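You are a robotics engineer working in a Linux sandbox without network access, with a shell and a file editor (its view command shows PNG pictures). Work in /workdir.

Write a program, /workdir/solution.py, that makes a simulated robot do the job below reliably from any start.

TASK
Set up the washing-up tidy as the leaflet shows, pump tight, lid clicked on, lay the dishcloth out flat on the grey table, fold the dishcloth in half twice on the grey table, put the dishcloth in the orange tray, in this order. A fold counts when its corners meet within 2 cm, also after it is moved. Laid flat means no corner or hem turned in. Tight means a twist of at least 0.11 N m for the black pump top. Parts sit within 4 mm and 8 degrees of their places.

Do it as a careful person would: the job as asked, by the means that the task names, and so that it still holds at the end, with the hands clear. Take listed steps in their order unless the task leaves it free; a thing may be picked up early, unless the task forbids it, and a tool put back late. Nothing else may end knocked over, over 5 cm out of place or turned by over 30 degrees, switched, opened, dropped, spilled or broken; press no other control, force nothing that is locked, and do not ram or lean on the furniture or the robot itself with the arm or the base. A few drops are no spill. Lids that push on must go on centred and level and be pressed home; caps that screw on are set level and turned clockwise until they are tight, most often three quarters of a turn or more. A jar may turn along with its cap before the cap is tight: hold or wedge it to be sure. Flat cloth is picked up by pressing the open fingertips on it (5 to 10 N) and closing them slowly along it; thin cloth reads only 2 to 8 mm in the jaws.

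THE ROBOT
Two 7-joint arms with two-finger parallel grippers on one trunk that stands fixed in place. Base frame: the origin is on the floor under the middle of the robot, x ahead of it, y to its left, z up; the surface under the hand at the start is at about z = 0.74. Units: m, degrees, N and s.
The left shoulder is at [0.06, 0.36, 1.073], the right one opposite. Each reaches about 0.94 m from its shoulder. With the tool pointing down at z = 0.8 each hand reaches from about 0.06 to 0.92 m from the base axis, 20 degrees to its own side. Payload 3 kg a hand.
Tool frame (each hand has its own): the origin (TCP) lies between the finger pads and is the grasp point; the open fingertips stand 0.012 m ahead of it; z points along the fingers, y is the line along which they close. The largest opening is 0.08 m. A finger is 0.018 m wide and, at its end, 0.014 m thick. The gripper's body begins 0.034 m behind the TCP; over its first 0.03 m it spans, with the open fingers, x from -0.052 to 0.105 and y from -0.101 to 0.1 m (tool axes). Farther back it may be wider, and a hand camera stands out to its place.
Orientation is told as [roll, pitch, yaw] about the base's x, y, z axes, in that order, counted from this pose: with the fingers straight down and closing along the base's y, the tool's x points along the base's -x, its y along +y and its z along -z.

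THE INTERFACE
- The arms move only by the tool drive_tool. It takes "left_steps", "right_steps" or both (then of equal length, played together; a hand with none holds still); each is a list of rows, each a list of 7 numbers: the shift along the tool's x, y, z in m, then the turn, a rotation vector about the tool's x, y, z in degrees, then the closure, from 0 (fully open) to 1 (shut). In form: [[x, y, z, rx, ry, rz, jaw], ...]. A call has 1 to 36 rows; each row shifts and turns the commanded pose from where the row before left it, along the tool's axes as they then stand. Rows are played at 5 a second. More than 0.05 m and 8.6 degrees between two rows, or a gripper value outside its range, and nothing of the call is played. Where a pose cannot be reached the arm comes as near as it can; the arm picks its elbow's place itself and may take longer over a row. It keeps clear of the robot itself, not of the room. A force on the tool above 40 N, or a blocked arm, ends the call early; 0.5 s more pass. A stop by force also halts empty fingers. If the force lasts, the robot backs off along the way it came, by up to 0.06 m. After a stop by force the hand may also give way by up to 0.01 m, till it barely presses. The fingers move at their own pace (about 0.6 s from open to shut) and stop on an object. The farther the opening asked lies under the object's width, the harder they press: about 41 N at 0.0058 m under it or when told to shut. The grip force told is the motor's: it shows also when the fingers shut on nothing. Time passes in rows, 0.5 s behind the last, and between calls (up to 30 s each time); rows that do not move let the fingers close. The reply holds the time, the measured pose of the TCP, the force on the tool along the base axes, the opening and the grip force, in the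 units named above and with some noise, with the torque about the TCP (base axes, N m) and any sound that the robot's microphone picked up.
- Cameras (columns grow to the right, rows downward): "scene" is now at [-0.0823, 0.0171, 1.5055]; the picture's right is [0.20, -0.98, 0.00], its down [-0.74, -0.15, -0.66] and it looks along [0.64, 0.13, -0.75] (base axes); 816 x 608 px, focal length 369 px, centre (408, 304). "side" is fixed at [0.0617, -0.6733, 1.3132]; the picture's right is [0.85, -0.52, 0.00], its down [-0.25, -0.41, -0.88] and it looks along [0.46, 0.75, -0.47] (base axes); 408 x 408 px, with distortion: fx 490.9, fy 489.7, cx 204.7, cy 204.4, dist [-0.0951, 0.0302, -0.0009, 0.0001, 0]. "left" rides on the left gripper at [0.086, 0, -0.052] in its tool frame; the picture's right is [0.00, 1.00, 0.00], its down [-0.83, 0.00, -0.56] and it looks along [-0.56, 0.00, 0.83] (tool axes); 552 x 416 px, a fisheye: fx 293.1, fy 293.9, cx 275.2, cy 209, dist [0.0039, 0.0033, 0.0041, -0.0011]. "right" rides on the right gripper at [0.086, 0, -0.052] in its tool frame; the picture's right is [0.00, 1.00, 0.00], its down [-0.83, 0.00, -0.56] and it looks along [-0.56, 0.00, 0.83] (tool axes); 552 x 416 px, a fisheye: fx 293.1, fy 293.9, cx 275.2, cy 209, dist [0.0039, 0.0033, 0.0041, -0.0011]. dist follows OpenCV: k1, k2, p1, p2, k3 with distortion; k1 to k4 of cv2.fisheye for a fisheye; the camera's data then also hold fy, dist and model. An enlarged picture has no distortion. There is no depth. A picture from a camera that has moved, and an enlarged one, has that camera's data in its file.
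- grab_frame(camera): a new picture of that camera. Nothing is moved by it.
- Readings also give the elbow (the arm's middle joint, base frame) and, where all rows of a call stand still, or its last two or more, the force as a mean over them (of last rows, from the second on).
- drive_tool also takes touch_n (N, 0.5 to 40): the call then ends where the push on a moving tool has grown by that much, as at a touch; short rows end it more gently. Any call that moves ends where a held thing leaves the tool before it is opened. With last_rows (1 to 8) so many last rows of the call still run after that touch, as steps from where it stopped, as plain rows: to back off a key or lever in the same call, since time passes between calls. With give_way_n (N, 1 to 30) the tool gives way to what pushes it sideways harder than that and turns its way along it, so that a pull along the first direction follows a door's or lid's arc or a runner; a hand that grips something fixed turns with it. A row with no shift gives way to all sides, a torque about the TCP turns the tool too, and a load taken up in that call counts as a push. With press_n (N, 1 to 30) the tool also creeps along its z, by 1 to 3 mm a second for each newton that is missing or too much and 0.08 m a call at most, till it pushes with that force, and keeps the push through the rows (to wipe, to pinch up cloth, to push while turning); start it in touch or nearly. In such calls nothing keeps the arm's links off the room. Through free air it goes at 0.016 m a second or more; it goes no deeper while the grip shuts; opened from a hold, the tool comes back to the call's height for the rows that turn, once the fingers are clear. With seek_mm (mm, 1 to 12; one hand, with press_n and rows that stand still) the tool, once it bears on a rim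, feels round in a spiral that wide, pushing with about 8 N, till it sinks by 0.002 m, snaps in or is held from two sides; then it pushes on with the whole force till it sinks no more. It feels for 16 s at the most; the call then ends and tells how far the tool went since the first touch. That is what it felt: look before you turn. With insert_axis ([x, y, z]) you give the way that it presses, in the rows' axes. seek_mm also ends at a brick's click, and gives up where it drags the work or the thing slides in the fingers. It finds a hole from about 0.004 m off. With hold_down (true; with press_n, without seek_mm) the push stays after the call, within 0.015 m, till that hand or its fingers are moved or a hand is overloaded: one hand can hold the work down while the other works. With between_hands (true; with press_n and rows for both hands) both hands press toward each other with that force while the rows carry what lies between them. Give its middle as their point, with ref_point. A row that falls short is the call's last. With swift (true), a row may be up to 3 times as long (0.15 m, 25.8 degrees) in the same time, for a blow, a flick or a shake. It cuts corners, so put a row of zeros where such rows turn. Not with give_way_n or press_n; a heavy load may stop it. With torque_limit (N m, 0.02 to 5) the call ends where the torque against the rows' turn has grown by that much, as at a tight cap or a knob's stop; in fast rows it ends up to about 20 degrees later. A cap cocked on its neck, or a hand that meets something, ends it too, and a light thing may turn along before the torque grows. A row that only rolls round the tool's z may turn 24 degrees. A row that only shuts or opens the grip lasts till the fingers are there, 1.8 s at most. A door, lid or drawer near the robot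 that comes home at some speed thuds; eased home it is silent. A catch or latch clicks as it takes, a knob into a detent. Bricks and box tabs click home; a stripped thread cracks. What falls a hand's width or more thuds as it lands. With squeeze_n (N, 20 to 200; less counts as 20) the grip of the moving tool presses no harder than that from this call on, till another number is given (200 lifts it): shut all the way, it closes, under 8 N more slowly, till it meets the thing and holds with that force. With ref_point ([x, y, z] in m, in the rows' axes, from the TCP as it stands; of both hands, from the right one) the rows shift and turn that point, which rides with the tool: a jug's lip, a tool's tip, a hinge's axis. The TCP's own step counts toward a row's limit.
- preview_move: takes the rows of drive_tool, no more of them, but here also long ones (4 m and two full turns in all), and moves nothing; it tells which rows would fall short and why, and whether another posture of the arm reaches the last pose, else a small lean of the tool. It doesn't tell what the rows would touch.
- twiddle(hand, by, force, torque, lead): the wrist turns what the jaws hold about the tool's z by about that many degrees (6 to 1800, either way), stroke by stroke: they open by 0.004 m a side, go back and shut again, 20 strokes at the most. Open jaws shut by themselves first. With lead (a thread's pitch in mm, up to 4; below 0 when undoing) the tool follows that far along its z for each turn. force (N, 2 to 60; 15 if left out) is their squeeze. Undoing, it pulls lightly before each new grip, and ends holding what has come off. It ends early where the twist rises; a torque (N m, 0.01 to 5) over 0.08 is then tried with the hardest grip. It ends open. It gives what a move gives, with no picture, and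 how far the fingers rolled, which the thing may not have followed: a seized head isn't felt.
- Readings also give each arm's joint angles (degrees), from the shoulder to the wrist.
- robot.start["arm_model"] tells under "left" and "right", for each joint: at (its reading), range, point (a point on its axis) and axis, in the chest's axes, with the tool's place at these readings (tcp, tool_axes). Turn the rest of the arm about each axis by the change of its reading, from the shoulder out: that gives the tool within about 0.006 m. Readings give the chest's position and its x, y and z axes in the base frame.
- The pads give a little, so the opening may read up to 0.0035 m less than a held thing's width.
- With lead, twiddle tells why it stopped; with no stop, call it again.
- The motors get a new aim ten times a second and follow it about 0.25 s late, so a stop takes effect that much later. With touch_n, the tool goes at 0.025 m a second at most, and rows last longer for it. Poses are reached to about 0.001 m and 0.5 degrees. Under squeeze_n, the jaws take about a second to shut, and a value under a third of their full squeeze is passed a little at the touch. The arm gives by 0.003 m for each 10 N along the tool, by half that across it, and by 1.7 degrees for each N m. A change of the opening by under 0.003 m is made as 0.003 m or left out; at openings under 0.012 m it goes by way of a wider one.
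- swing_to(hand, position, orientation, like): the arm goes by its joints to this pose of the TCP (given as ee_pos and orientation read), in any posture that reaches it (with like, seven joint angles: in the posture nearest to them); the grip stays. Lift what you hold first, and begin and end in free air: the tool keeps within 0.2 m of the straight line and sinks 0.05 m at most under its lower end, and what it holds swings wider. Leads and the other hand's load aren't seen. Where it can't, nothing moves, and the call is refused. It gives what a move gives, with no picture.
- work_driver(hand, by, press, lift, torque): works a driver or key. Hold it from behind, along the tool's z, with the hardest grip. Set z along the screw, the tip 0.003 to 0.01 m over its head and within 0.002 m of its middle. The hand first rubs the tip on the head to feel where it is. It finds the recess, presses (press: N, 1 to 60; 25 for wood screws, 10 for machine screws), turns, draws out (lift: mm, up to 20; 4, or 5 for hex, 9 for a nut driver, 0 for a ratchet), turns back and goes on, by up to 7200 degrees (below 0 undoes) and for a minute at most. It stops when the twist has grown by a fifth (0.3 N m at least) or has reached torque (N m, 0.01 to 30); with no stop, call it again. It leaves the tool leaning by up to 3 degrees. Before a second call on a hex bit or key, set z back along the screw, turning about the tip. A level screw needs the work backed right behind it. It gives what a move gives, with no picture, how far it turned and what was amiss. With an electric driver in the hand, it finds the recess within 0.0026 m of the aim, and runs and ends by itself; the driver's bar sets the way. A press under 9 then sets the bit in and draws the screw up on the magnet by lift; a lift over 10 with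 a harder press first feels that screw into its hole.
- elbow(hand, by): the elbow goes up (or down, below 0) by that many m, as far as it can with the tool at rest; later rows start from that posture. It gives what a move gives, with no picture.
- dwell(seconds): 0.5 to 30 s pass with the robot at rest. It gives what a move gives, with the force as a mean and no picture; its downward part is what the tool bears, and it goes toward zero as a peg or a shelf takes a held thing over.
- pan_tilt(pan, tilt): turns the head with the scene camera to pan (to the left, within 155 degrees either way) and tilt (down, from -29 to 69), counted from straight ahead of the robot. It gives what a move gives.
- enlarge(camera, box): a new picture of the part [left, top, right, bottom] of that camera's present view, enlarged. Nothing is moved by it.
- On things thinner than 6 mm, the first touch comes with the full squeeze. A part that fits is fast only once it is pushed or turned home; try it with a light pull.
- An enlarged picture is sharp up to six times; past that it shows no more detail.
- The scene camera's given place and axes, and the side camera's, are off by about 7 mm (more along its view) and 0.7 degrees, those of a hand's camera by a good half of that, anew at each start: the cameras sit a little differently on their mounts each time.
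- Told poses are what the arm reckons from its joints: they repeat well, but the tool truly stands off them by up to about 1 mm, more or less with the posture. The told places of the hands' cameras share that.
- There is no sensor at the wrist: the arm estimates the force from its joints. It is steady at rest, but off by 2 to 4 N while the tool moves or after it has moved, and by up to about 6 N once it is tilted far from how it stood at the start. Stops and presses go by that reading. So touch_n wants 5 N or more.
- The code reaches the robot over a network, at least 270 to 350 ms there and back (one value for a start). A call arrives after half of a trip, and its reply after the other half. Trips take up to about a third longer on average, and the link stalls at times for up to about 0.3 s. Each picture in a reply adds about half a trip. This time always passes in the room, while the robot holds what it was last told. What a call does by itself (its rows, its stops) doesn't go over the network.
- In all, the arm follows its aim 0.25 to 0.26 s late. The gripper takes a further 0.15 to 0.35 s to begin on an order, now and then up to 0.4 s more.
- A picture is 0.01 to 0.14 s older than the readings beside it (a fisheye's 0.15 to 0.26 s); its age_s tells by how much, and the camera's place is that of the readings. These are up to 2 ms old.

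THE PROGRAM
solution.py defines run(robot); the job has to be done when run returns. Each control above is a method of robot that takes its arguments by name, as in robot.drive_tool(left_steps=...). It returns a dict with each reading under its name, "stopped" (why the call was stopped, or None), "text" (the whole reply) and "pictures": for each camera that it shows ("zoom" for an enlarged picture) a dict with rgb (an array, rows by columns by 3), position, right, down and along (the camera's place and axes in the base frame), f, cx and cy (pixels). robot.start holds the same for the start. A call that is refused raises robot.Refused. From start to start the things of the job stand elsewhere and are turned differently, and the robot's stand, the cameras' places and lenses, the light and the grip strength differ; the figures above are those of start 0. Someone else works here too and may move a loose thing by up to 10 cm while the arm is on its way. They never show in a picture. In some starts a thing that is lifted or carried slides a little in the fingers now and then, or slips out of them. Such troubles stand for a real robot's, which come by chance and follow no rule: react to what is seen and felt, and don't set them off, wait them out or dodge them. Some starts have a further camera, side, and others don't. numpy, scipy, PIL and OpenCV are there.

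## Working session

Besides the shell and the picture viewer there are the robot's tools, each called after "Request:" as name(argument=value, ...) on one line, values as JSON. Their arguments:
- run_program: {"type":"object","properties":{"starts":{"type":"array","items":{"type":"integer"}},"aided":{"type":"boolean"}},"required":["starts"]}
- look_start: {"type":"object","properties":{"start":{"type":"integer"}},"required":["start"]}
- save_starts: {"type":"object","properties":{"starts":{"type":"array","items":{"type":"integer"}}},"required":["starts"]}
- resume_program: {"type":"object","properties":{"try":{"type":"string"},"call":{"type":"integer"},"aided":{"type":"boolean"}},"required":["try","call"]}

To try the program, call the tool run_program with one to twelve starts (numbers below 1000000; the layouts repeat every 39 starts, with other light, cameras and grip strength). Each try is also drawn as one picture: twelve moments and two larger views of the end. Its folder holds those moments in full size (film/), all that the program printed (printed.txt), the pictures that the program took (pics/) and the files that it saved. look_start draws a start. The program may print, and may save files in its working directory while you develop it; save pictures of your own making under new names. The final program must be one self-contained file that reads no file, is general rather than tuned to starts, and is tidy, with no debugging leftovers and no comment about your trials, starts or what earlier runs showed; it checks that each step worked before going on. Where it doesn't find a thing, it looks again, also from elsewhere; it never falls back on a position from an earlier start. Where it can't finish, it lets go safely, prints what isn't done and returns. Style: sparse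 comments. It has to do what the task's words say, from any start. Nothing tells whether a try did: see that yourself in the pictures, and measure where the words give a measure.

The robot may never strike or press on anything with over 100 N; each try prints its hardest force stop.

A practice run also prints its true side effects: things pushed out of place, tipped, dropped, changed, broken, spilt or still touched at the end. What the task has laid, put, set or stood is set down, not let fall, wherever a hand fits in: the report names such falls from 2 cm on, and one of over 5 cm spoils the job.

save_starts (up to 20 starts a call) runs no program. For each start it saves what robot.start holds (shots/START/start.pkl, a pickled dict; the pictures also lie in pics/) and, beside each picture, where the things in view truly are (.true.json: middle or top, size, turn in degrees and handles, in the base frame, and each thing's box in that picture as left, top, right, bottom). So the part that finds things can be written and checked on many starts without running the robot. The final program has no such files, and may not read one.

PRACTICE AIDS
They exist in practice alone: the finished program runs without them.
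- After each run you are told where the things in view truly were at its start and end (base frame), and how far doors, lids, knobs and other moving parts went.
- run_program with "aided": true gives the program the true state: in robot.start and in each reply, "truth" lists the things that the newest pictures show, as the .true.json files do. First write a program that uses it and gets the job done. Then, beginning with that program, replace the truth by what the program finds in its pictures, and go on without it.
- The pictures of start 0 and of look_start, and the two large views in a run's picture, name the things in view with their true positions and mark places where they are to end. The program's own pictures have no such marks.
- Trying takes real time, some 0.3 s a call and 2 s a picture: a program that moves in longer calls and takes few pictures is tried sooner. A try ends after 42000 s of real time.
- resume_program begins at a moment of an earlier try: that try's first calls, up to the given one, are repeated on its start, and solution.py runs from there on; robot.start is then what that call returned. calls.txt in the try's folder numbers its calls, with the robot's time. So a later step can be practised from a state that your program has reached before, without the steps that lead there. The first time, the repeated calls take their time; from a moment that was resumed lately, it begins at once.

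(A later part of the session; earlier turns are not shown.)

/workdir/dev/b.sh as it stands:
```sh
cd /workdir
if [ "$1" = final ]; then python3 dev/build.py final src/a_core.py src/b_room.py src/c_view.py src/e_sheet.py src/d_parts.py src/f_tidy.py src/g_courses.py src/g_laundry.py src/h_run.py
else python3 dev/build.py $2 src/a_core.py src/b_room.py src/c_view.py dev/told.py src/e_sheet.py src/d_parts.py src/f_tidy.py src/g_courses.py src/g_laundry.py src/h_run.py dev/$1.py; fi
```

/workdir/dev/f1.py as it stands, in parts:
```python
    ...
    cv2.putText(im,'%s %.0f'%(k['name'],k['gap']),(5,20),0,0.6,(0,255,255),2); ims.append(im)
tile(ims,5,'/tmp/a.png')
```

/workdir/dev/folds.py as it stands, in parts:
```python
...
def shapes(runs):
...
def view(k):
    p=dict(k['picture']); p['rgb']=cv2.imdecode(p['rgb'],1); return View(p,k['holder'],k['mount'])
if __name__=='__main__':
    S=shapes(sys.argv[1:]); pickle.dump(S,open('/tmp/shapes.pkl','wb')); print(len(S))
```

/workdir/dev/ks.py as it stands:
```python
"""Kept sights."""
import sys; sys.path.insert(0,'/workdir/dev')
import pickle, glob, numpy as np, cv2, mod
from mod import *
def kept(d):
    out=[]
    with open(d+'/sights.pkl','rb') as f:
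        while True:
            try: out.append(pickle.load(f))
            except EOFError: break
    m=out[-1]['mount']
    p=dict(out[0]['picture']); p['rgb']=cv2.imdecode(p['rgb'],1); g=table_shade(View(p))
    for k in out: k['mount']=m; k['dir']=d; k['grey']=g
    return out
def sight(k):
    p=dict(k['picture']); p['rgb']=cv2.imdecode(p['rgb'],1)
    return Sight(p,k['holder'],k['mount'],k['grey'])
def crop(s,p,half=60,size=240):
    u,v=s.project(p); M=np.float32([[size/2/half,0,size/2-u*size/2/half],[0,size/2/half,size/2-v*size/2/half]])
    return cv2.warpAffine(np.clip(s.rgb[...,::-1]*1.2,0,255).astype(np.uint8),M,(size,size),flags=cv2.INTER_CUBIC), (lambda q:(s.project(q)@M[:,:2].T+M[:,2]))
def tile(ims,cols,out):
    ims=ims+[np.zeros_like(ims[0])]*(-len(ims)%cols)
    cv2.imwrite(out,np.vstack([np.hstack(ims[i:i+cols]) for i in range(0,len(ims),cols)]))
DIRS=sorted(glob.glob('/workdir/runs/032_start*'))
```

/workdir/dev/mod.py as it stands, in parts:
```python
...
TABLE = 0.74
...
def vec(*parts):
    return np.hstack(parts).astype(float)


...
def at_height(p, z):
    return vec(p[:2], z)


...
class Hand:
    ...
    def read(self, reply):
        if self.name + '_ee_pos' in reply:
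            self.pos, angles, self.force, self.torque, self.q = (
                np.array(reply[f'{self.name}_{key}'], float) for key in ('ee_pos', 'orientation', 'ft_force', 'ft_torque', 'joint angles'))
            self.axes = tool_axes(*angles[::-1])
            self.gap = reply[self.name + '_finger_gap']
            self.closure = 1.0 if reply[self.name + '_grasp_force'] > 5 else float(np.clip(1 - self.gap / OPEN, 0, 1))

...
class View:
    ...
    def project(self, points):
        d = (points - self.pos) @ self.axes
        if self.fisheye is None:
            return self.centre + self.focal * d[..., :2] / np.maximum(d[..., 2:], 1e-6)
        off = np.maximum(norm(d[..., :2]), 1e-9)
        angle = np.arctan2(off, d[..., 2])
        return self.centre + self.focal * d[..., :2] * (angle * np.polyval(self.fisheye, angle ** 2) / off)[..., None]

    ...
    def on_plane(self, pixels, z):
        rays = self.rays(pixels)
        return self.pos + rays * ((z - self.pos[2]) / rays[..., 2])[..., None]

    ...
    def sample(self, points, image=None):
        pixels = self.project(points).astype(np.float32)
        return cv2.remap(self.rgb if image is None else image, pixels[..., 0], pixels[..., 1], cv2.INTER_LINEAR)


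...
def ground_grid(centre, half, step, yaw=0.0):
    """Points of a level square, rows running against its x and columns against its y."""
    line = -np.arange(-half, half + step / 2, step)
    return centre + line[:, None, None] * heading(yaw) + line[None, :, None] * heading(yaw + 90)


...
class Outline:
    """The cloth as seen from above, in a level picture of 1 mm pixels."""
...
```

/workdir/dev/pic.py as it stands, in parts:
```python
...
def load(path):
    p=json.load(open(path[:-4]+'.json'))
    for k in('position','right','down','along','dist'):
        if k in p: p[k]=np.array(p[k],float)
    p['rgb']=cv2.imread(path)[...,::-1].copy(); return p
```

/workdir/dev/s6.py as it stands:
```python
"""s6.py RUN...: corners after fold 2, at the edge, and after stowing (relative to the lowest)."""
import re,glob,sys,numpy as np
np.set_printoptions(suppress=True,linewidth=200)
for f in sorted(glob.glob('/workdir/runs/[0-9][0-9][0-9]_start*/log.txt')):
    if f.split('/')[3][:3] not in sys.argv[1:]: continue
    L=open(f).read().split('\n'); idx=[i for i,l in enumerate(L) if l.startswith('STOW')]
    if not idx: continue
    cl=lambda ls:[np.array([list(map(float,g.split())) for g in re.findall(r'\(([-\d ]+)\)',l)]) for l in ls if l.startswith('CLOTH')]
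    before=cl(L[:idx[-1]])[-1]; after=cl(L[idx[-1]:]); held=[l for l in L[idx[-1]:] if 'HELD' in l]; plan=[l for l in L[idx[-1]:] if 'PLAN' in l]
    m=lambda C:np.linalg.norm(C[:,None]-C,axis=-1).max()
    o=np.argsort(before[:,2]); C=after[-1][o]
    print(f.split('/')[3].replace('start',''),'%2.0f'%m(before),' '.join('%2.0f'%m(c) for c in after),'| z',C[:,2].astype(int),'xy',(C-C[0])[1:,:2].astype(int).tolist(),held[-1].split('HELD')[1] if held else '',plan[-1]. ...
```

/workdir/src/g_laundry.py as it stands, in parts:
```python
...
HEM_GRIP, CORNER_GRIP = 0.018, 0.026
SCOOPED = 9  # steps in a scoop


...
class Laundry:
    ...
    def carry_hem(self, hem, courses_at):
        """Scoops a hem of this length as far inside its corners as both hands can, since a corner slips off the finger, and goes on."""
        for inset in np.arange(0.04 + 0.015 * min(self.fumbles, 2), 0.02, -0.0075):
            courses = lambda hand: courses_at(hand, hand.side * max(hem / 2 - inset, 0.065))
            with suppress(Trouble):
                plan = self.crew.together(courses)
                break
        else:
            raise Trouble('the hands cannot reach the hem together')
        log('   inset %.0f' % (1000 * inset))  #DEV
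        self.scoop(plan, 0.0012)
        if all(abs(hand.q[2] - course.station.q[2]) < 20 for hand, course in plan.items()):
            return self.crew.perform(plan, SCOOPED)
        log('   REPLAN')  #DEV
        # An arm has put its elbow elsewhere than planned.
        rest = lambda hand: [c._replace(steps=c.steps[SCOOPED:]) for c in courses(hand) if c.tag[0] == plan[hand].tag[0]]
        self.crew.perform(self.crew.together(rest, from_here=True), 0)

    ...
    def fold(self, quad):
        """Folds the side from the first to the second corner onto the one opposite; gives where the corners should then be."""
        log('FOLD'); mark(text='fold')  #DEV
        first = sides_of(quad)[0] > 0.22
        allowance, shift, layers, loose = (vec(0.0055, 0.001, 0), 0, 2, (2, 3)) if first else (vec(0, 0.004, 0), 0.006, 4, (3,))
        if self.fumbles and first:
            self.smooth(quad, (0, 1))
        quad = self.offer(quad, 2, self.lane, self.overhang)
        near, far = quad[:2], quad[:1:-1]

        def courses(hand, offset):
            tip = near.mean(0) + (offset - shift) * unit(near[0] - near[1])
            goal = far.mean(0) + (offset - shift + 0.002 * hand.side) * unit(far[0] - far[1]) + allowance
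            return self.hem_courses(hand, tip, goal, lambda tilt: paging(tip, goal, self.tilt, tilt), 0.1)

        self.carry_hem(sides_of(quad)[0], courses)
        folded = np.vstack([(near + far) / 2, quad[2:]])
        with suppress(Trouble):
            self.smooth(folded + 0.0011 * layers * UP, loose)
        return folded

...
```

Request:
run_program(starts=[195,196,199,202,203,204,205,207,208,209,211,214], aided=true)

```text
start 195: the program ran to its end; ended at 1021 s after 444 calls; force stops 0; side effects: none; picture: runs/045_start195/film.png
truly, at the start (base frame, m): tidy base middle [0.737, 0.398, 0.751], turned 91.0 degrees; brown soap bottle middle [0.527, 0.503, 0.789], turned 24.0 degrees; brush dish middle [0.478, 0.295, 0.754], turned 95.0 degrees; steel tin middle [0.61, 0.525, 0.777], turned -11.0 degrees; round pot brush middle [0.485, 0.383, 0.772], turned 107.0 degrees; black pump top middle [0.606, 0.327, 0.754], turned -64.0 degrees; wooden tin lid middle [0.639, 0.242, 0.748], turned -25.0 degrees; dishcloth middle [0.654, 0.066, 0.756], its own corners [[0.624, 0.073, 0.741], [0.607, 0.003, 0.748], [0.685, -0.021, 0.741], [0.691, 0.191, 0.741]], 28% lying open; grey table top [0.748, 0.14, 0.74], turned -90.0 degrees; tray top [0.556, -0.181, 0.744], turned -96.0 degrees; pump block middle [0.589, 0.421, 0.768], turned -72.0 degrees; orange tray middle [0.556, -0.181, 0.751], turned -96.0 degrees
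truly, at the end (base frame, m): tidy base middle [0.736, 0.398, 0.751], turned 90.0 degrees; brown soap bottle middle [0.736, 0.328, 0.795], turned 117.0 degrees; brush dish middle [0.735, 0.4, 0.76], turned 104.0 degrees; steel tin middle [0.736, 0.469, 0.783], turned -26.0 degrees; round pot brush middle [0.734, 0.399, 0.782], turned -124.0 degrees; black pump top middle [0.745, 0.328, 0.827], turned 85.0 degrees; wooden tin lid middle [0.736, 0.469, 0.823], turned -12.0 degrees; dishcloth middle [0.549, -0.17, 0.748], its own corners [[0.472, -0.101, 0.752], [0.482, -0.092, 0.745], [0.479, -0.093, 0.747], [0.474, -0.095, 0.751]], 26% lying open; grey table top [0.748, 0.14, 0.74], turned -90.0 degrees; tray top [0.556, -0.179, 0.744], turned -96.0 degrees; pump block middle [0.589, 0.421, 0.768], turned -72.0 degrees
The tidy is set up and the folded dishcloth is in the tray.
corners apart 15 mm, open 0.26

start 196: the program ran to its end; ended at 1003 s after 425 calls; force stops 0; side effects: none; picture: runs/045_start196/film.png
truly, at the start (base frame, m): tidy base middle [0.639, 0.334, 0.751], turned -78.0 degrees; brown soap bottle middle [0.508, 0.442, 0.789], turned -70.0 degrees; brush dish middle [0.359, 0.332, 0.754], turned -24.0 degrees; steel tin middle [0.583, 0.498, 0.777], turned -160.0 degrees; round pot brush middle [0.335, 0.472, 0.772], turned 103.0 degrees; black pump top middle [0.469, 0.185, 0.754], turned 125.0 degrees; wooden tin lid middle [0.37, 0.124, 0.748], turned 59.0 degrees; dishcloth middle [0.548, 0.036, 0.758], its own corners [[0.511, 0.053, 0.741], [0.495, -0.03, 0.761], [0.538, -0.049, 0.741], [0.661, 0.138, 0.741]], 30% lying open; grey table top [0.648, 0.09, 0.74], turned -90.0 degrees; tray top [0.573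, -0.156, 0.744], turned -101.0 degrees; pump block middle [0.507, 0.358, 0.768], turned -121.0 degrees; orange tray middle [0.573, -0.156, 0.751], turned -101.0 degrees; tidy leaflet middle [0.875, 0.281, 0.873], turned -91.0 degrees
truly, at the end (base frame, m): tidy base middle [0.64, 0.334, 0.751], turned -78.0 degrees; brown soap bottle middle [0.624, 0.403, 0.795], turned 60.0 degrees; brush dish middle [0.64, 0.334, 0.76], turned -124.0 degrees; steel tin middle [0.655, 0.267, 0.783], turned -160.0 degrees; round pot brush middle [0.641, 0.335, 0.782], turned -87.0 degrees; black pump top middle [0.616, 0.401, 0.827], turned -77.0 degrees; wooden tin lid middle [0.655, 0.267, 0.823], turned 99.0 degrees; dishcloth middle [0.564, -0.146, 0.748], its own corners [[0.493, -0.07, 0.752], [0.505, -0.062, 0.745], [0.503, -0.064, 0.749], [0.497, -0.065, 0.75]], 27% lying open; grey table top [0.648, 0.09, 0.74], turned -90.0 degrees; tray top [0.572, -0.156, 0.744], turned -101.0 degrees; pump block middle [0.507, 0.358, 0.768], turned -121.0 degrees; drip stand insert middle [0.774, -0.635, 0.937], turned -90.0 degrees; drip stand middle [0.779, -0.635, 0.926], turned -90.0 degrees
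The tidy is set up and the folded dishcloth is in the tray.
corners apart 16 mm, open 0.27

start 199: the program ran to its end; ended at 1070 s after 478 calls; force stops 0; side effects: none; picture: runs/045_start199/film.png
truly, at the start (base frame, m): tidy base middle [0.759, 0.449, 0.751], turned 121.0 degrees; brown soap bottle middle [0.608, 0.539, 0.789], turned -74.0 degrees; brush dish middle [0.462, 0.564, 0.754], turned -55.0 degrees; steel tin middle [0.585, 0.318, 0.777], turned -85.0 degrees; round pot brush middle [0.532, 0.446, 0.772], turned -2.0 degrees; black pump top middle [0.434, 0.436, 0.754], turned -164.0 degrees; wooden tin lid middle [0.506, 0.298, 0.748], turned -26.0 degrees; dishcloth middle [0.666, 0.116, 0.757], its own corners [[0.64, 0.136, 0.741], [0.625, 0.034, 0.764], [0.656, 0.018, 0.752], [0.768, 0.213, 0.741]], 30% lying open; grey table top [0.748, 0.19, 0.74], turned -90.0 degrees; tray top [0.574, -0.051, 0.744], turned -97.0 degrees; orange tray middle [0.574, -0.051, 0.751], turned -97.0 degrees; pump block middle [0.624, 0.462, 0.768], turned -72.0 degrees
truly, at the end (base frame, m): tidy base middle [0.759, 0.45, 0.751], turned 120.0 degrees; brown soap bottle middle [0.793, 0.39, 0.795], turned 5.0 degrees; brush dish middle [0.76, 0.45, 0.76], turned -65.0 degrees; steel tin middle [0.725, 0.512, 0.783], turned -84.0 degrees; round pot brush middle [0.76, 0.448, 0.782], turned -22.0 degrees; black pump top middle [0.8, 0.394, 0.827], turned 121.0 degrees; wooden tin lid middle [0.725, 0.512, 0.823], turned 54.0 degrees; dishcloth middle [0.568, -0.042, 0.748], its own corners [[0.493, 0.029, 0.749], [0.5, 0.036, 0.745], [0.499, 0.035, 0.747], [0.494, 0.034, 0.747]], 26% lying open; grey table top [0.748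, 0.19, 0.74], turned -90.0 degrees; tray top [0.575, -0.05, 0.744], turned -97.0 degrees; pump block middle [0.624, 0.462, 0.768], turned -72.0 degrees
The tidy is set up and the folded dishcloth is in the tray.
corners apart 11 mm, open 0.26

start 202: the program ran to its end; ended at 1316 s after 547 calls; force stops 0; side effects: none; picture: runs/045_start202/film.png
truly, at the start (base frame, m): tidy base middle [0.7, 0.364, 0.751], turned -76.0 degrees; brown soap bottle middle [0.577, 0.482, 0.789], turned 6.0 degrees; brush dish middle [0.472, 0.481, 0.754], turned -88.0 degrees; steel tin middle [0.418, 0.559, 0.777], turned -31.0 degrees; round pot brush middle [0.426, 0.353, 0.772], turned -134.0 degrees; black pump top middle [0.541, 0.243, 0.754], turned -145.0 degrees; wooden tin lid middle [0.389, 0.453, 0.748], turned -166.0 degrees; dishcloth middle [0.634, 0.075, 0.758], its own corners [[0.61, 0.084, 0.741], [0.593, 0.035, 0.759], [0.62, -0.008, 0.748], [0.717, 0.128, 0.741]], 26% lying open; grey table top [0.698, 0.14, 0.74], turned -90.0 degrees; tray top [0.586, -0.132, 0.744], turned -70.0 degrees; pump block middle [0.507, 0.405, 0.768], turned -107.0 degrees; orange tray middle [0.586, -0.132, 0.751], turned -70.0 degrees
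truly, at the end (base frame, m): tidy base middle [0.7, 0.364, 0.751], turned -76.0 degrees; brown soap bottle middle [0.683, 0.431, 0.795], turned -28.0 degrees; brush dish middle [0.7, 0.363, 0.76], turned -178.0 degrees; steel tin middle [0.718, 0.297, 0.783], turned -51.0 degrees; round pot brush middle [0.7, 0.363, 0.782], turned 116.0 degrees; black pump top middle [0.675, 0.428, 0.827], turned -74.0 degrees; wooden tin lid middle [0.718, 0.297, 0.823], turned -149.0 degrees; dishcloth middle [0.579, -0.127, 0.748], its own corners [[0.48, -0.097, 0.752], [0.481, -0.093, 0.747], [0.48, -0.095, 0.745], [0.482, -0.104, 0.76]], 26% lying open; grey table top [0.698, 0.14, 0.74], turned -90.0 degrees; tray top [0.587, -0.132, 0.744], turned -70.0 degrees; pump block middle [0.507, 0.405, 0.768], turned -107.0 degrees
The tidy is set up and the folded dishcloth is in the tray.
corners apart 18 mm, open 0.26

start 203: the program ran to its end; ended at 1479 s after 636 calls; force stops 0; side effects: none; picture: runs/045_start203/film.png
truly, at the start (base frame, m): tidy base middle [0.582, 0.363, 0.751], turned -89.0 degrees; brown soap bottle middle [0.399, 0.317, 0.789], turned -4.0 degrees; brush dish middle [0.425, 0.515, 0.754], turned 67.0 degrees; steel tin middle [0.49, 0.336, 0.777], turned -170.0 degrees; round pot brush middle [0.52, 0.562, 0.772], turned -44.0 degrees; black pump top middle [0.376, 0.184, 0.754], turned -11.0 degrees; wooden tin lid middle [0.335, 0.511, 0.748], turned -103.0 degrees; dishcloth middle [0.504, 0.096, 0.755], its own corners [[0.478, 0.106, 0.741], [0.466, -0.003, 0.741], [0.48, 0.009, 0.744], [0.603, 0.208, 0.741]], 27% lying open; grey table top [0.598, 0.14, 0.74], turned -90.0 degrees; tray top [0.434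, -0.174, 0.744], turned -92.0 degrees; pump block middle [0.481, 0.427, 0.768], turned -70.0 degrees; orange tray middle [0.434, -0.174, 0.751], turned -92.0 degrees; tidy leaflet middle [0.803, 0.337, 0.873], turned -87.0 degrees
truly, at the end (base frame, m): tidy base middle [0.583, 0.364, 0.751], turned -89.0 degrees; brown soap bottle middle [0.582, 0.435, 0.795], turned 64.0 degrees; brush dish middle [0.584, 0.363, 0.76], turned -123.0 degrees; steel tin middle [0.586, 0.294, 0.783], turned -162.0 degrees; round pot brush middle [0.584, 0.362, 0.782], turned -73.0 degrees; black pump top middle [0.574, 0.435, 0.827], turned -90.0 degrees; wooden tin lid middle [0.586, 0.294, 0.823], turned -143.0 degrees; dishcloth middle [0.427, -0.165, 0.748], its own corners [[0.34, -0.11, 0.752], [0.348, -0.098, 0.749], [0.345, -0.102, 0.75], [0.35, -0.099, 0.757]], 27% lying open; grey table top [0.598, 0.14, 0.74], turned -90.0 degrees; tray top [0.434, -0.174, 0.744], turned -92.0 degrees; pump block middle [0.481, 0.427, 0.768], turned -70.0 degrees; drip stand insert middle [0.724, -0.585, 0.937], turned -90.0 degrees; drip stand middle [0.729, -0.585, 0.926], turned -90.0 degrees
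The tidy is set up and the folded dishcloth is in the tray.
corners apart 16 mm, open 0.27

start 204: the program ran to its end; ended at 1180 s after 492 calls; force stops 0; side effects: none; picture: runs/045_start204/film.png
truly, at the start (base frame, m): tidy base middle [0.793, 0.359, 0.751], turned 101.0 degrees; brown soap bottle middle [0.576, 0.506, 0.789], turned 75.0 degrees; brush dish middle [0.509, 0.406, 0.754], turned 81.0 degrees; steel tin middle [0.613, 0.214, 0.777], turned 105.0 degrees; round pot brush middle [0.501, 0.482, 0.772], turned 8.0 degrees; black pump top middle [0.703, 0.486, 0.761], turned 25.0 degrees; wooden tin lid middle [0.539, 0.315, 0.748], turned -16.0 degrees; dishcloth middle [0.678, -0.014, 0.757], its own corners [[0.653, -0.008, 0.741], [0.63, -0.069, 0.749], [0.662, -0.104, 0.741], [0.769, 0.093, 0.751]], 28% lying open; grey table top [0.748, 0.09, 0.74], turned -90.0 degrees; tray top [0.659, -0.225, 0.744], turned -87.0 degrees; orange tray middle [0.659, -0.225, 0.751], turned -87.0 degrees; pump block middle [0.61, 0.397, 0.768], turned -68.0 degrees
truly, at the end (base frame, m): tidy base middle [0.793, 0.359, 0.751], turned 101.0 degrees; brown soap bottle middle [0.806, 0.291, 0.795], turned 175.0 degrees; brush dish middle [0.792, 0.359, 0.76], turned -169.0 degrees; steel tin middle [0.779, 0.427, 0.783], turned 84.0 degrees; round pot brush middle [0.791, 0.359, 0.782], turned -121.0 degrees; black pump top middle [0.814, 0.293, 0.827], turned 101.0 degrees; wooden tin lid middle [0.779, 0.427, 0.823], turned 16.0 degrees; dishcloth middle [0.649, -0.223, 0.748], its own corners [[0.559, -0.164, 0.755], [0.572, -0.159, 0.745], [0.573, -0.161, 0.747], [0.564, -0.159, 0.753]], 27% lying open; grey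 table top [0.748, 0.09, 0.74], turned -90.0 degrees; tray top [0.658, -0.227, 0.744], turned -87.0 degrees; pump block middle [0.61, 0.397, 0.768], turned -68.0 degrees
The tidy is set up and the folded dishcloth is in the tray.
corners apart 17 mm, open 0.27

start 205: the program ran to its end; ended at 905 s after 397 calls; force stops 0; side effects: none; picture: runs/045_start205/film.png
truly, at the start (base frame, m): tidy base middle [0.68, 0.413, 0.751], turned -90.0 degrees; brown soap bottle middle [0.567, 0.46, 0.789], turned 0.0 degrees; brush dish middle [0.511, 0.246, 0.754], turned -95.0 degrees; steel tin middle [0.5, 0.351, 0.777], turned -94.0 degrees; round pot brush middle [0.474, 0.457, 0.772], turned -112.0 degrees; black pump top middle [0.57, 0.336, 0.791], turned -66.0 degrees; wooden tin lid middle [0.333, 0.266, 0.748], turned -1.0 degrees; dishcloth middle [0.57, 0.122, 0.756], its own corners [[0.524, 0.118, 0.741], [0.516, 0.036, 0.773], [0.576, 0.04, 0.741], [0.58, 0.194, 0.751]], 30% lying open; grey table top [0.648, 0.14, 0.74], turned -90.0 degrees; tray top [0.569, -0.138, 0.744], turned -90.0 degrees; orange tray middle [0.569, -0.138, 0.751], turned -90.0 degrees; pump block middle [0.578, 0.339, 0.768], turned -66.0 degrees
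truly, at the end (base frame, m): tidy base middle [0.679, 0.413, 0.751], turned -89.0 degrees; brown soap bottle middle [0.679, 0.483, 0.795], turned -151.0 degrees; brush dish middle [0.679, 0.412, 0.76], turned 45.0 degrees; steel tin middle [0.68, 0.343, 0.783], turned -54.0 degrees; round pot brush middle [0.679, 0.412, 0.782], turned -102.0 degrees; black pump top middle [0.67, 0.484, 0.827], turned -92.0 degrees; wooden tin lid middle [0.68, 0.343, 0.823], turned 70.0 degrees; dishcloth middle [0.561, -0.132, 0.748], its own corners [[0.479, -0.07, 0.751], [0.481, -0.061, 0.745], [0.487, -0.061, 0.747], [0.489, -0.063, 0.752]], 27% lying open; grey table top [0.648, 0.14, 0.74], turned -90.0 degrees; tray top [0.568, -0.138, 0.744], turned -90.0 degrees; pump block middle [0.578, 0.339, 0.768], turned -66.0 degrees; drip stand insert middle [0.774, -0.585, 0.937], turned -90.0 degrees; drip stand middle [0.779, -0.585, 0.926], turned -90.0 degrees
The tidy is set up and the folded dishcloth is in the tray.
corners apart 13 mm, open 0.27

start 207: the program ran to its end; ended at 1193 s after 508 calls; force stops 0; side effects: none; picture: runs/045_start207/film.png
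truly, at the start (base frame, m): tidy base middle [0.853, 0.324, 0.751], turned -102.0 degrees; brown soap bottle middle [0.731, 0.196, 0.789], turned -6.0 degrees; brush dish middle [0.604, 0.437, 0.754], turned -142.0 degrees; steel tin middle [0.695, 0.278, 0.777], turned 84.0 degrees; round pot brush middle [0.512, 0.339, 0.772], turned 118.0 degrees; black pump top middle [0.479, 0.454, 0.754], turned 133.0 degrees; wooden tin lid middle [0.7, 0.418, 0.748], turned 18.0 degrees; dishcloth middle [0.739, 0.025, 0.761], its own corners [[0.711, 0.038, 0.741], [0.708, -0.05, 0.765], [0.737, -0.059, 0.76], [0.767, 0.116, 0.745]], 20% lying open; grey table top [0.798, 0.09, 0.74], turned -90.0 degrees; tray top [0.66, -0.208, 0.744], turned -94.0 degrees; orange tray middle [0.66, -0.208, 0.751], turned -94.0 degrees; pump block middle [0.561, 0.242, 0.768], turned -108.0 degrees
truly, at the end (base frame, m): tidy base middle [0.852, 0.323, 0.751], turned -102.0 degrees; brown soap bottle middle [0.867, 0.391, 0.795], turned -168.0 degrees; brush dish middle [0.853, 0.324, 0.76], turned -32.0 degrees; steel tin middle [0.84, 0.255, 0.783], turned 84.0 degrees; round pot brush middle [0.854, 0.325, 0.782], turned 118.0 degrees; black pump top middle [0.859, 0.392, 0.827], turned -100.0 degrees; wooden tin lid middle [0.84, 0.255, 0.823], turned 39.0 degrees; dishcloth middle [0.654, -0.2, 0.748], its own corners [[0.59, -0.123, 0.745], [0.57, -0.141, 0.757], [0.571, -0.131, 0.753], [0.587, -0.124, 0.747]], 27% lying open; grey table top [0.798, 0.09, 0.74], turned -90.0 degrees; tray top [0.66, -0.208, 0.744], turned -94.0 degrees; pump block middle [0.561, 0.242, 0.768], turned -108.0 degrees
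The tidy is set up and the folded dishcloth is in the tray.
corners apart 29 mm, open 0.27

start 208: the program ran to its end; ended at 1444 s after 619 calls; force stops 0; side effects: none; picture: runs/045_start208/film.png
truly, at the start (base frame, m): tidy base middle [0.718, 0.392, 0.751], turned -85.0 degrees; brown soap bottle middle [0.401, 0.41, 0.789], turned 42.0 degrees; brush dish middle [0.517, 0.528, 0.754], turned 177.0 degrees; steel tin middle [0.41, 0.502, 0.777], turned 135.0 degrees; round pot brush middle [0.498, 0.318, 0.772], turned -108.0 degrees; black pump top middle [0.589, 0.332, 0.754], turned 158.0 degrees; wooden tin lid middle [0.424, 0.14, 0.748], turned -115.0 degrees; dishcloth middle [0.567, 0.053, 0.759], its own corners [[0.541, 0.073, 0.741], [0.495, 0.026, 0.752], [0.541, -0.029, 0.752], [0.656, 0.147, 0.754]], 20% lying open; grey table top [0.698, 0.14, 0.74], turned -90.0 degrees; tray top [0.597, -0.137, 0.744], turned -113.0 degrees; pump block middle [0.607, 0.421, 0.768], turned -76.0 degrees; orange tray middle [0.597, -0.137, 0.751], turned -113.0 degrees
truly, at the end (base frame, m): tidy base middle [0.718, 0.391, 0.751], turned -85.0 degrees; brown soap bottle middle [0.712, 0.46, 0.795], turned -68.0 degrees; brush dish middle [0.717, 0.391, 0.76], turned -13.0 degrees; steel tin middle [0.724, 0.321, 0.783], turned 136.0 degrees; round pot brush middle [0.716, 0.391, 0.782], turned -137.0 degrees; black pump top middle [0.703, 0.46, 0.827], turned -88.0 degrees; wooden tin lid middle [0.724, 0.321, 0.823], turned -14.0 degrees; dishcloth middle [0.592, -0.127, 0.748], its own corners [[0.54, -0.039, 0.757], [0.544, -0.035, 0.745], [0.542, -0.035, 0.748], [0.543, -0.036, 0.752]], 27% lying open; grey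 table top [0.698, 0.14, 0.74], turned -90.0 degrees; tray top [0.595, -0.137, 0.744], turned -114.0 degrees; pump block middle [0.607, 0.421, 0.768], turned -76.0 degrees
The tidy is set up and the folded dishcloth is in the tray.
corners apart 13 mm, open 0.27

start 209: the program ran to its end; ended at 985 s after 427 calls; force stops 0; side effects: none; picture: runs/045_start209/film.png
truly, at the start (base frame, m): tidy base middle [0.768, 0.286, 0.751], turned -75.0 degrees; brown soap bottle middle [0.518, 0.309, 0.789], turned 78.0 degrees; brush dish middle [0.696, 0.467, 0.754], turned 162.0 degrees; steel tin middle [0.546, 0.475, 0.777], turned 169.0 degrees; round pot brush middle [0.468, 0.215, 0.772], turned 176.0 degrees; black pump top middle [0.475, 0.383, 0.754], turned -86.0 degrees; wooden tin lid middle [0.635, 0.195, 0.748], turned 19.0 degrees; dishcloth middle [0.649, -0.004, 0.758], its own corners [[0.617, 0.012, 0.741], [0.582, -0.039, 0.753], [0.631, -0.091, 0.762], [0.767, 0.088, 0.741]], 29% lying open; grey table top [0.748, 0.09, 0.74], turned -90.0 degrees; tray top [0.542, -0.192, 0.744], turned -81.0 degrees; pump block middle [0.633, 0.278, 0.768], turned -68.0 degrees; orange tray middle [0.542, -0.192, 0.751], turned -81.0 degrees
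truly, at the end (base frame, m): tidy base middle [0.767, 0.285, 0.751], turned -74.0 degrees; brown soap bottle middle [0.747, 0.353, 0.795], turned 14.0 degrees; brush dish middle [0.767, 0.284, 0.76], turned -18.0 degrees; steel tin middle [0.788, 0.217, 0.783], turned 161.0 degrees; round pot brush middle [0.767, 0.284, 0.782], turned -115.0 degrees; black pump top middle [0.739, 0.351, 0.827], turned -73.0 degrees; wooden tin lid middle [0.788, 0.218, 0.824], turned 59.0 degrees; dishcloth middle [0.532, -0.188, 0.748], its own corners [[0.44, -0.137, 0.75], [0.447, -0.129, 0.748], [0.447, -0.132, 0.745], [0.438, -0.141, 0.753]], 27% lying open; grey table top [0.748, 0.09, 0.74], turned -90.0 degrees; tray top [0.541, -0.192, 0.744], turned -81.0 degrees; pump block middle [0.633, 0.278, 0.768], turned -68.0 degrees
The tidy is set up and the folded dishcloth is in the tray.
corners apart 16 mm, open 0.27

start 211: the program ran to its end; ended at 922 s after 416 calls; force stops 0; side effects: none; picture: runs/045_start211/film.png
truly, at the start (base frame, m): tidy base middle [0.742, 0.347, 0.751], turned -70.0 degrees; brown soap bottle middle [0.582, 0.498, 0.789], turned 58.0 degrees; brush dish middle [0.457, 0.264, 0.754], turned 167.0 degrees; steel tin middle [0.615, 0.32, 0.777], turned -90.0 degrees; round pot brush middle [0.479, 0.463, 0.772], turned -144.0 degrees; black pump top middle [0.565, 0.392, 0.761], turned -52.0 degrees; wooden tin lid middle [0.592, 0.243, 0.748], turned 98.0 degrees; dishcloth middle [0.64, 0.069, 0.757], its own corners [[0.612, 0.088, 0.741], [0.564, 0.028, 0.75], [0.641, -0.039, 0.741], [0.744, 0.175, 0.741]], 32% lying open; grey table top [0.748, 0.14, 0.74], turned -90.0 degrees; tray top [0.7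, -0.187, 0.744], turned -95.0 degrees; pump block middle [0.599, 0.407, 0.768], turned -84.0 degrees; orange tray middle [0.7, -0.187, 0.751], turned -95.0 degrees
truly, at the end (base frame, m): tidy base middle [0.742, 0.347, 0.751], turned -69.0 degrees; brown soap bottle middle [0.716, 0.413, 0.795], turned 9.0 degrees; brush dish middle [0.741, 0.347, 0.76], turned 66.0 degrees; steel tin middle [0.766, 0.282, 0.783], turned -90.0 degrees; round pot brush middle [0.741, 0.348, 0.782], turned -123.0 degrees; black pump top middle [0.708, 0.41, 0.827], turned -69.0 degrees; wooden tin lid middle [0.766, 0.282, 0.823], turned 137.0 degrees; dishcloth middle [0.692, -0.182, 0.748], its own corners [[0.616, -0.116, 0.75], [0.618, -0.105, 0.745], [0.619, -0.109, 0.749], [0.619, -0.11, 0.751]], 26% lying open; grey table top [0.748, 0.14, 0.74], turned -90.0 degrees; tray top [0.701, -0.189, 0.744], turned -94.0 degrees; pump block middle [0.599, 0.407, 0.768], turned -84.0 degrees
The tidy is set up and the folded dishcloth is in the tray.
corners apart 12 mm, open 0.26

start 214: the program ran to its end; ended at 949 s after 430 calls; force stops 0; side effects: none; picture: runs/045_start214/film.png
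truly, at the start (base frame, m): tidy base middle [0.75, 0.345, 0.751], turned -110.0 degrees; brown soap bottle middle [0.526, 0.489, 0.789], turned -87.0 degrees; brush dish middle [0.713, 0.515, 0.754], turned 112.0 degrees; steel tin middle [0.456, 0.261, 0.777], turned -152.0 degrees; round pot brush middle [0.633, 0.554, 0.772], turned 79.0 degrees; black pump top middle [0.488, 0.369, 0.754], turned 131.0 degrees; wooden tin lid middle [0.456, 0.552, 0.748], turned -176.0 degrees; dishcloth middle [0.69, 0.056, 0.756], its own corners [[0.656, 0.072, 0.741], [0.611, 0.021, 0.771], [0.694, -0.015, 0.741], [0.739, 0.119, 0.756]], 29% lying open; grey table top [0.748, 0.14, 0.74], turned -90.0 degrees; tray top [0.598, -0.128, 0.744], turned -67.0 degrees; orange tray middle [0.598, -0.128, 0.751], turned -67.0 degrees; pump block middle [0.633, 0.401, 0.768], turned -87.0 degrees
truly, at the end (base frame, m): tidy base middle [0.75, 0.345, 0.751], turned -110.0 degrees; brown soap bottle middle [0.773, 0.41, 0.795], turned -158.0 degrees; brush dish middle [0.749, 0.344, 0.76], turned -48.0 degrees; steel tin middle [0.725, 0.279, 0.783], turned -161.0 degrees; round pot brush middle [0.748, 0.343, 0.782], turned 69.0 degrees; black pump top middle [0.765, 0.413, 0.827], turned -109.0 degrees; wooden tin lid middle [0.725, 0.279, 0.823], turned 146.0 degrees; dishcloth middle [0.586, -0.123, 0.748], its own corners [[0.485, -0.1, 0.748], [0.484, -0.093, 0.745], [0.489, -0.089, 0.746], [0.488, -0.095, 0.748]], 27% lying open; grey table top [0.748, 0.14, 0.74], turned -90.0 degrees; tray top [0.596, -0.128, 0.744], turned -67.0 degrees; pump block middle [0.633, 0.401, 0.768], turned -87.0 degrees
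The tidy is set up and the folded dishcloth is in the tray.
corners apart 12 mm, open 0.27
```

```bash
cd /workdir/dev; python3 s2.py 045; python3 s6.py 045; grep -hE "TROUBLE|FAILED|REFUSED|SLIP" ../runs/045_start*/log.txt | cut -c1-90 | sort | uniq -c | sort -rn; for d in ../runs/045_start*; do echo -n "$(basename $d) "; grep -E "^(SPREAD|TURN|SWIVEL|TUG|DRAG|FOLD|STOW)" $d/log.txt | cut -c1-2 | tr '\n' ' '; echo; done
```

```text
045_start195 F1 L[-1 2 2] R[5 2 1] t25,25 | F2 [-4 4 6] t25,25 max 13
045_start196 F1 L[-2 1 1] R[1 1 5] t25,25 | F2 [-2 7 4] t25,25 max 12
045_start199 F1 L[4 0 3] R[1 1 1] t25,25 | F2 [-2 4 2] t25,25 max 8
045_start202 F1 L[-1 -3 9] R[-3 2 4] t25,25 | F2 [-3 4 8] t25,25 max 16
045_start203 F1 L[-8 5 -1] R[3 4 0] t25,25 | F2 [-2 -3 4] t25,0 max 14
045_start204 F1 L[-5 0 3] R[-3 3 2] t25,25 | F2 [ 4 10 6] t25,25 max 14
045_start205 F1 L[-9 -5 0] R[-6 0 2] t25,25 | F2 [-2 0 6] t25,25 max 11
045_start207 F1 L[3 1 2] R[ 3 6 12] t12,12 | F2 [-10 17 8] t25,25 max 26
045_start208 F1 L[ 2 -1 4] R[3 0 2] t25,25 | F2 [0 0 8] t25,25 max 11
045_start209 F1 L[ 2 -3 3] R[ 0 -3 3] t25,25 | F2 [-2 10 4] t25,25 max 12
045_start211 F1 L[-1 4 1] R[0 2 6] t25,25 | F2 [-2 0 3] t25,25 max 8
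045_start214 F1 L[-3 -1 2] R[-8 -1 1] t25,25 | F2 [-2 2 2] t25,25 max 8
045_195 13 17 15 | z [ 5  7 11 12] xy [[-3, -1], [-8, -3], [-10, -9]]  [0.0043]  right 1.4 -43.222
045_196 12 14 16 | z [ 5  9 10 12] xy [[-2, -2], [-8, -3], [-12, -8]]  [0.0044]  right 1.5 -47.257
045_199  8 10 11 | z [5 7 7 9] xy [[-1, -1], [-6, -2], [-7, -7]]  [0.004]  right 1.5 -44.905
045_202 16 16 18 | z [ 5  7 12 20] xy [[1, 2], [0, -2], [2, -9]]  [0.0042]  right 1.2 -17.265
045_203 14 14 16 | z [ 9 10 12 17] xy [[-3, -4], [-8, -12], [2, -1]]  [0.0043]  right 1.4 -35.927
045_204 14 19 17 | z [ 5  7 13 15] xy [[1, -2], [-8, 0], [-13, -5]]  [0.0043]  right 1.6 -35.058
045_205 11 14 13 | z [ 5  7 11 12] xy [[6, 0], [-2, -9], [8, -2]]  [0.0044]  right 1.4 -36.759
045_207 26 26 29 | z [ 5  7 13 17] xy [[-3, -1], [-19, -8], [-20, -18]]  [0.0042]  right 1.4 -41.272
045_208 11 19 13 | z [ 5  8 12 17] xy [[-2, 0], [-1, -1], [-4, -4]]  [0.0044]  right 1.7 -62.461
045_209 12 14 16 | z [ 5  8 10 13] xy [[0, 3], [-7, -5], [-9, -9]]  [0.0043]  right 1.2 -28.519
045_211  8 13 12 | z [ 5  9 11 10] xy [[1, -4], [1, -5], [-2, -11]]  [0.0043]  right 1.5 -42.273
045_214  8  9 12 | z [5 6 8 8] xy [[5, 4], [1, -7], [4, -2]]  [0.0042]  right 1.1 -15.184
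      6 TROUBLE the grip has missed
      4 TROUBLE the two grips are too close along the cloth
      3    REFUSED it found no way there; nothing moved
      1 TROUBLE the tin has slipped
      1 TROUBLE the grip on the tin has missed
      1 TROUBLE the dishcloth does not slide to the edge of the table
      1 TROUBLE the bottle is not where it was
      1 TROUBLE neither hand can do that
045_start195 TU SP TU FO FO ST 
045_start196 TU SP TU FO FO ST 
045_start199 TU TU SP TU FO FO ST 
045_start202 TU TU SP TU TU TU SP SP SP SP SP TU TU FO FO ST 
045_start203 TU TU SP TU TU TU TU SP TU SP TU TU TU SW FO FO ST 
045_start204 SP SP TU TU SW FO FO ST 
045_start205 TU TU SP TU FO FO ST 
045_start207 TU TU SP TU TU SP SP SP SP TU SW FO FO ST 
045_start208 TU TU SP TU SP SP TU TU SW TU SW TU FO FO ST 
045_start209 SP SP TU FO FO ST 
045_start211 TU SP TU FO FO ST 
045_start214 TU TU SP TU FO FO ST 
```

```bash
cd /workdir/dev; python3 folds.py 035 038 045; cat > f2.py <<'E'
from folds import *
S=pickle.load(open('/tmp/shapes.pkl','rb')); ims=[]
for st in (0,1):
  for name in sys.argv[1:]:
    k=[k for k in S if k['stage']==st and k['name']==name][-1]
    v=view(k); c=at_height(k['C'].mean(0),TABLE+0.003); o=Outline(v,c); step=0.0008 if st==0 else 0.00055; g=ground_grid(o.centre,200*step,step)
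    im=np.clip(v.sample(g)[...,::-1]*1.4,0,255).astype(np.uint8)[:400,:400].copy()
    for q in k['C']:
        p=v.on_plane(v.project(q),TABLE+0.003); cv2.circle(im,(int((g[0,0,1]-p[1])/step),int((g[0,0,0]-p[0])/step)),2,(0,0,255),-1)
    cv2.putText(im,'%s %.0f'%(k['name'],k['gap']),(5,20),0,0.6,(0,255,255),2); ims.append(im)
tile(ims,len(sys.argv)-1,'/tmp/a.png')
E
python3 f2.py 045_207 045_204 045_209 045_196 045_202
```

```text
102
```

View /tmp/a.png

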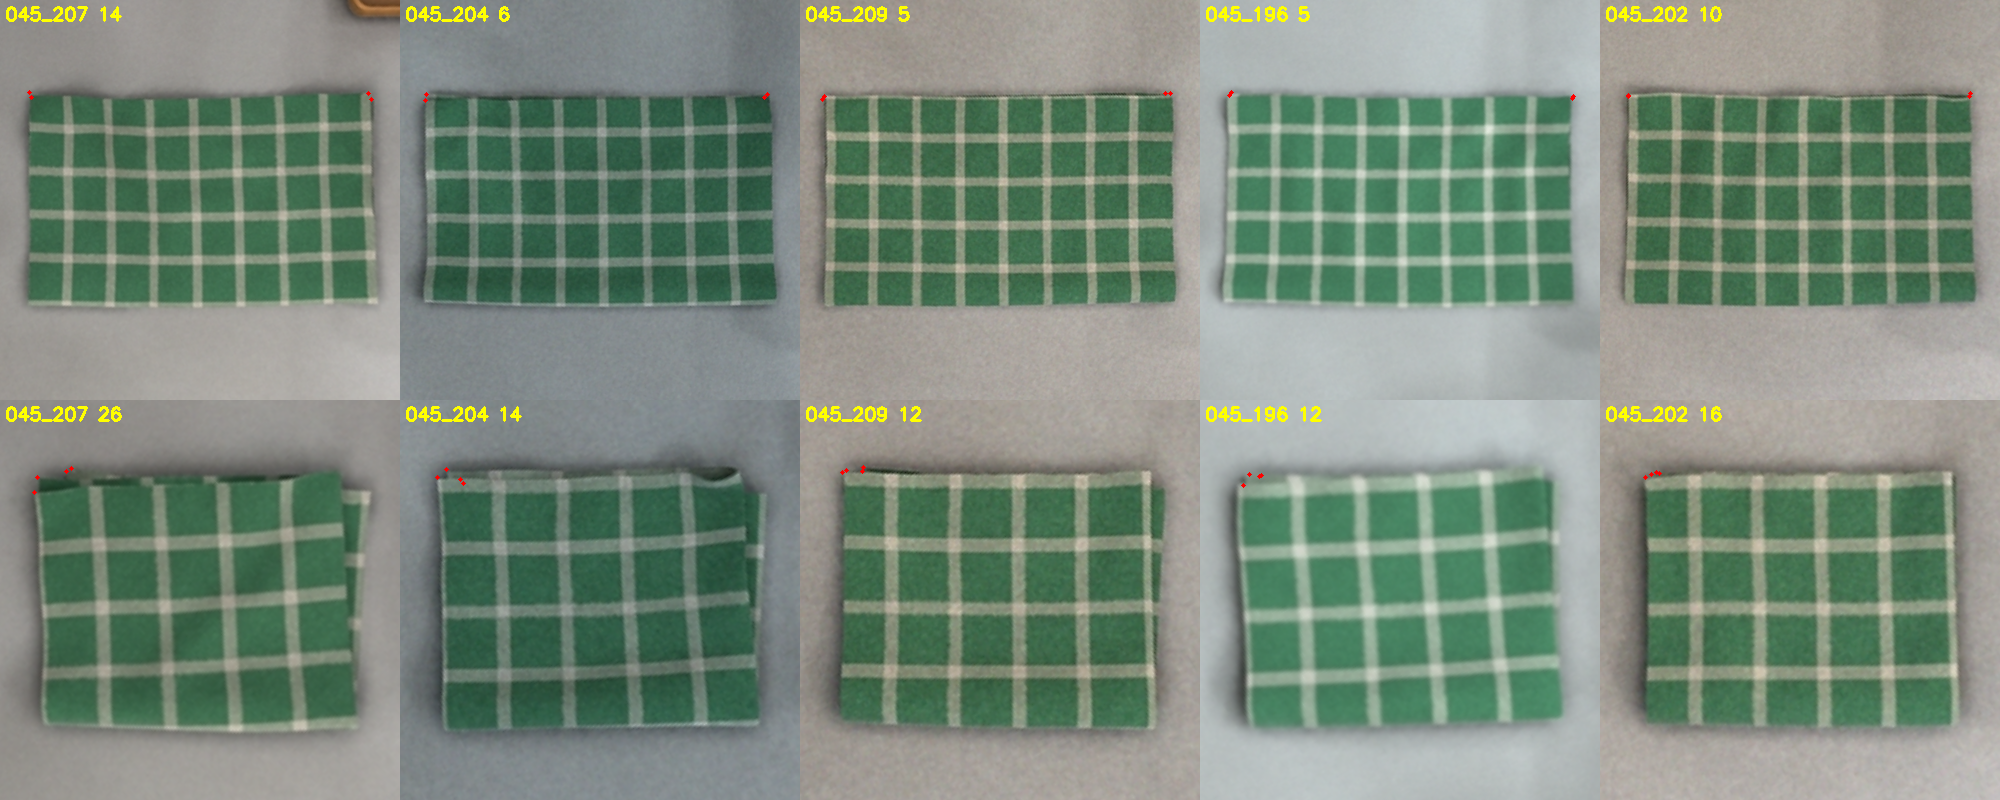

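```bash
cd /workdir; python3 - <<'E'
p='src/g_laundry.py'; s=open(p).read()
s=s.replace("""        for inset in np.arange(0.04 + 0.015 * min(self.fumbles, 2), 0.02, -0.0075):
            courses = lambda hand: courses_at(hand, hand.side * max(hem / 2 - inset, 0.065))
""","""        for half in np.arange(max(hem / 2 - 0.04 - 0.015 * min(self.fumbles, 2), NARROWEST), max(hem / 2 - 0.02, 0.07), 0.007):
            courses = lambda hand: courses_at(hand, hand.side * half)
""").replace("(1000 * inset))","(500 * hem - 1000 * half))")
s=s.replace("SCOOPED = 9  # steps in a scoop\n","NARROWEST = 0.051  # half the least distance between the two grips\nSCOOPED = 9  # steps in a scoop\n")
s=s.replace("allowance, shift, layers, loose = (vec(0.0055, 0.001, 0), 0, 2, (2, 3)) if first else (vec(0, 0.004, 0), 0.006, 4, (3,))","allowance, layers, loose = (vec(0.0055, 0.001, 0), 2, (2, 3)) if first else (vec(0.001, 0.003, 0), 4, (3,))")
s=s.replace("(offset - shift) * unit","offset * unit").replace("(offset - shift + 0.002","(offset + 0.002")
open(p,'w').write(s)
E
sh dev/b.sh r_mix mod; cd dev
(python3 p5.py 0 1 5 > /tmp/p5a.txt 2>&1 &  python3 p5.py 8 12 4 > /tmp/p5b.txt 2>&1; wait); cat /tmp/p5a.txt /tmp/p5b.txt | grep -v "W |" | sed -E 's/.*\| F \|//; s/\((-?90),\(([-0-9,]+)\),([0-9]+)\)/(\2)t\3/g; s/ +/ /g'
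```

```text
 both 7.3 (-9,-9)t25 (9,9)t25 apart 0.008 | inset 32 | S
 both 8.4 (-9,-9)t25 (9,9)t25 apart 0.008 | inset 32 | S
 both 7.1 (-9,-9)t25 (9,9)t25 apart 0.008 | inset 32 | S
 both 12.5 (-9,-9)t25 (9,9)t25 apart 0.008 | inset 32 | S
 both 7.8 (-9,-9)t25 (9,9)t25 apart 0.008 | inset 32 | S
 both 8.0 (-9,-9)t25 (9,9)t25 apart 0.008 | inset 32 | S | right 11.7 (array([ 0.45638328,-0.14 , 0.76 ]),(-1.2722218725854067e-14))
```

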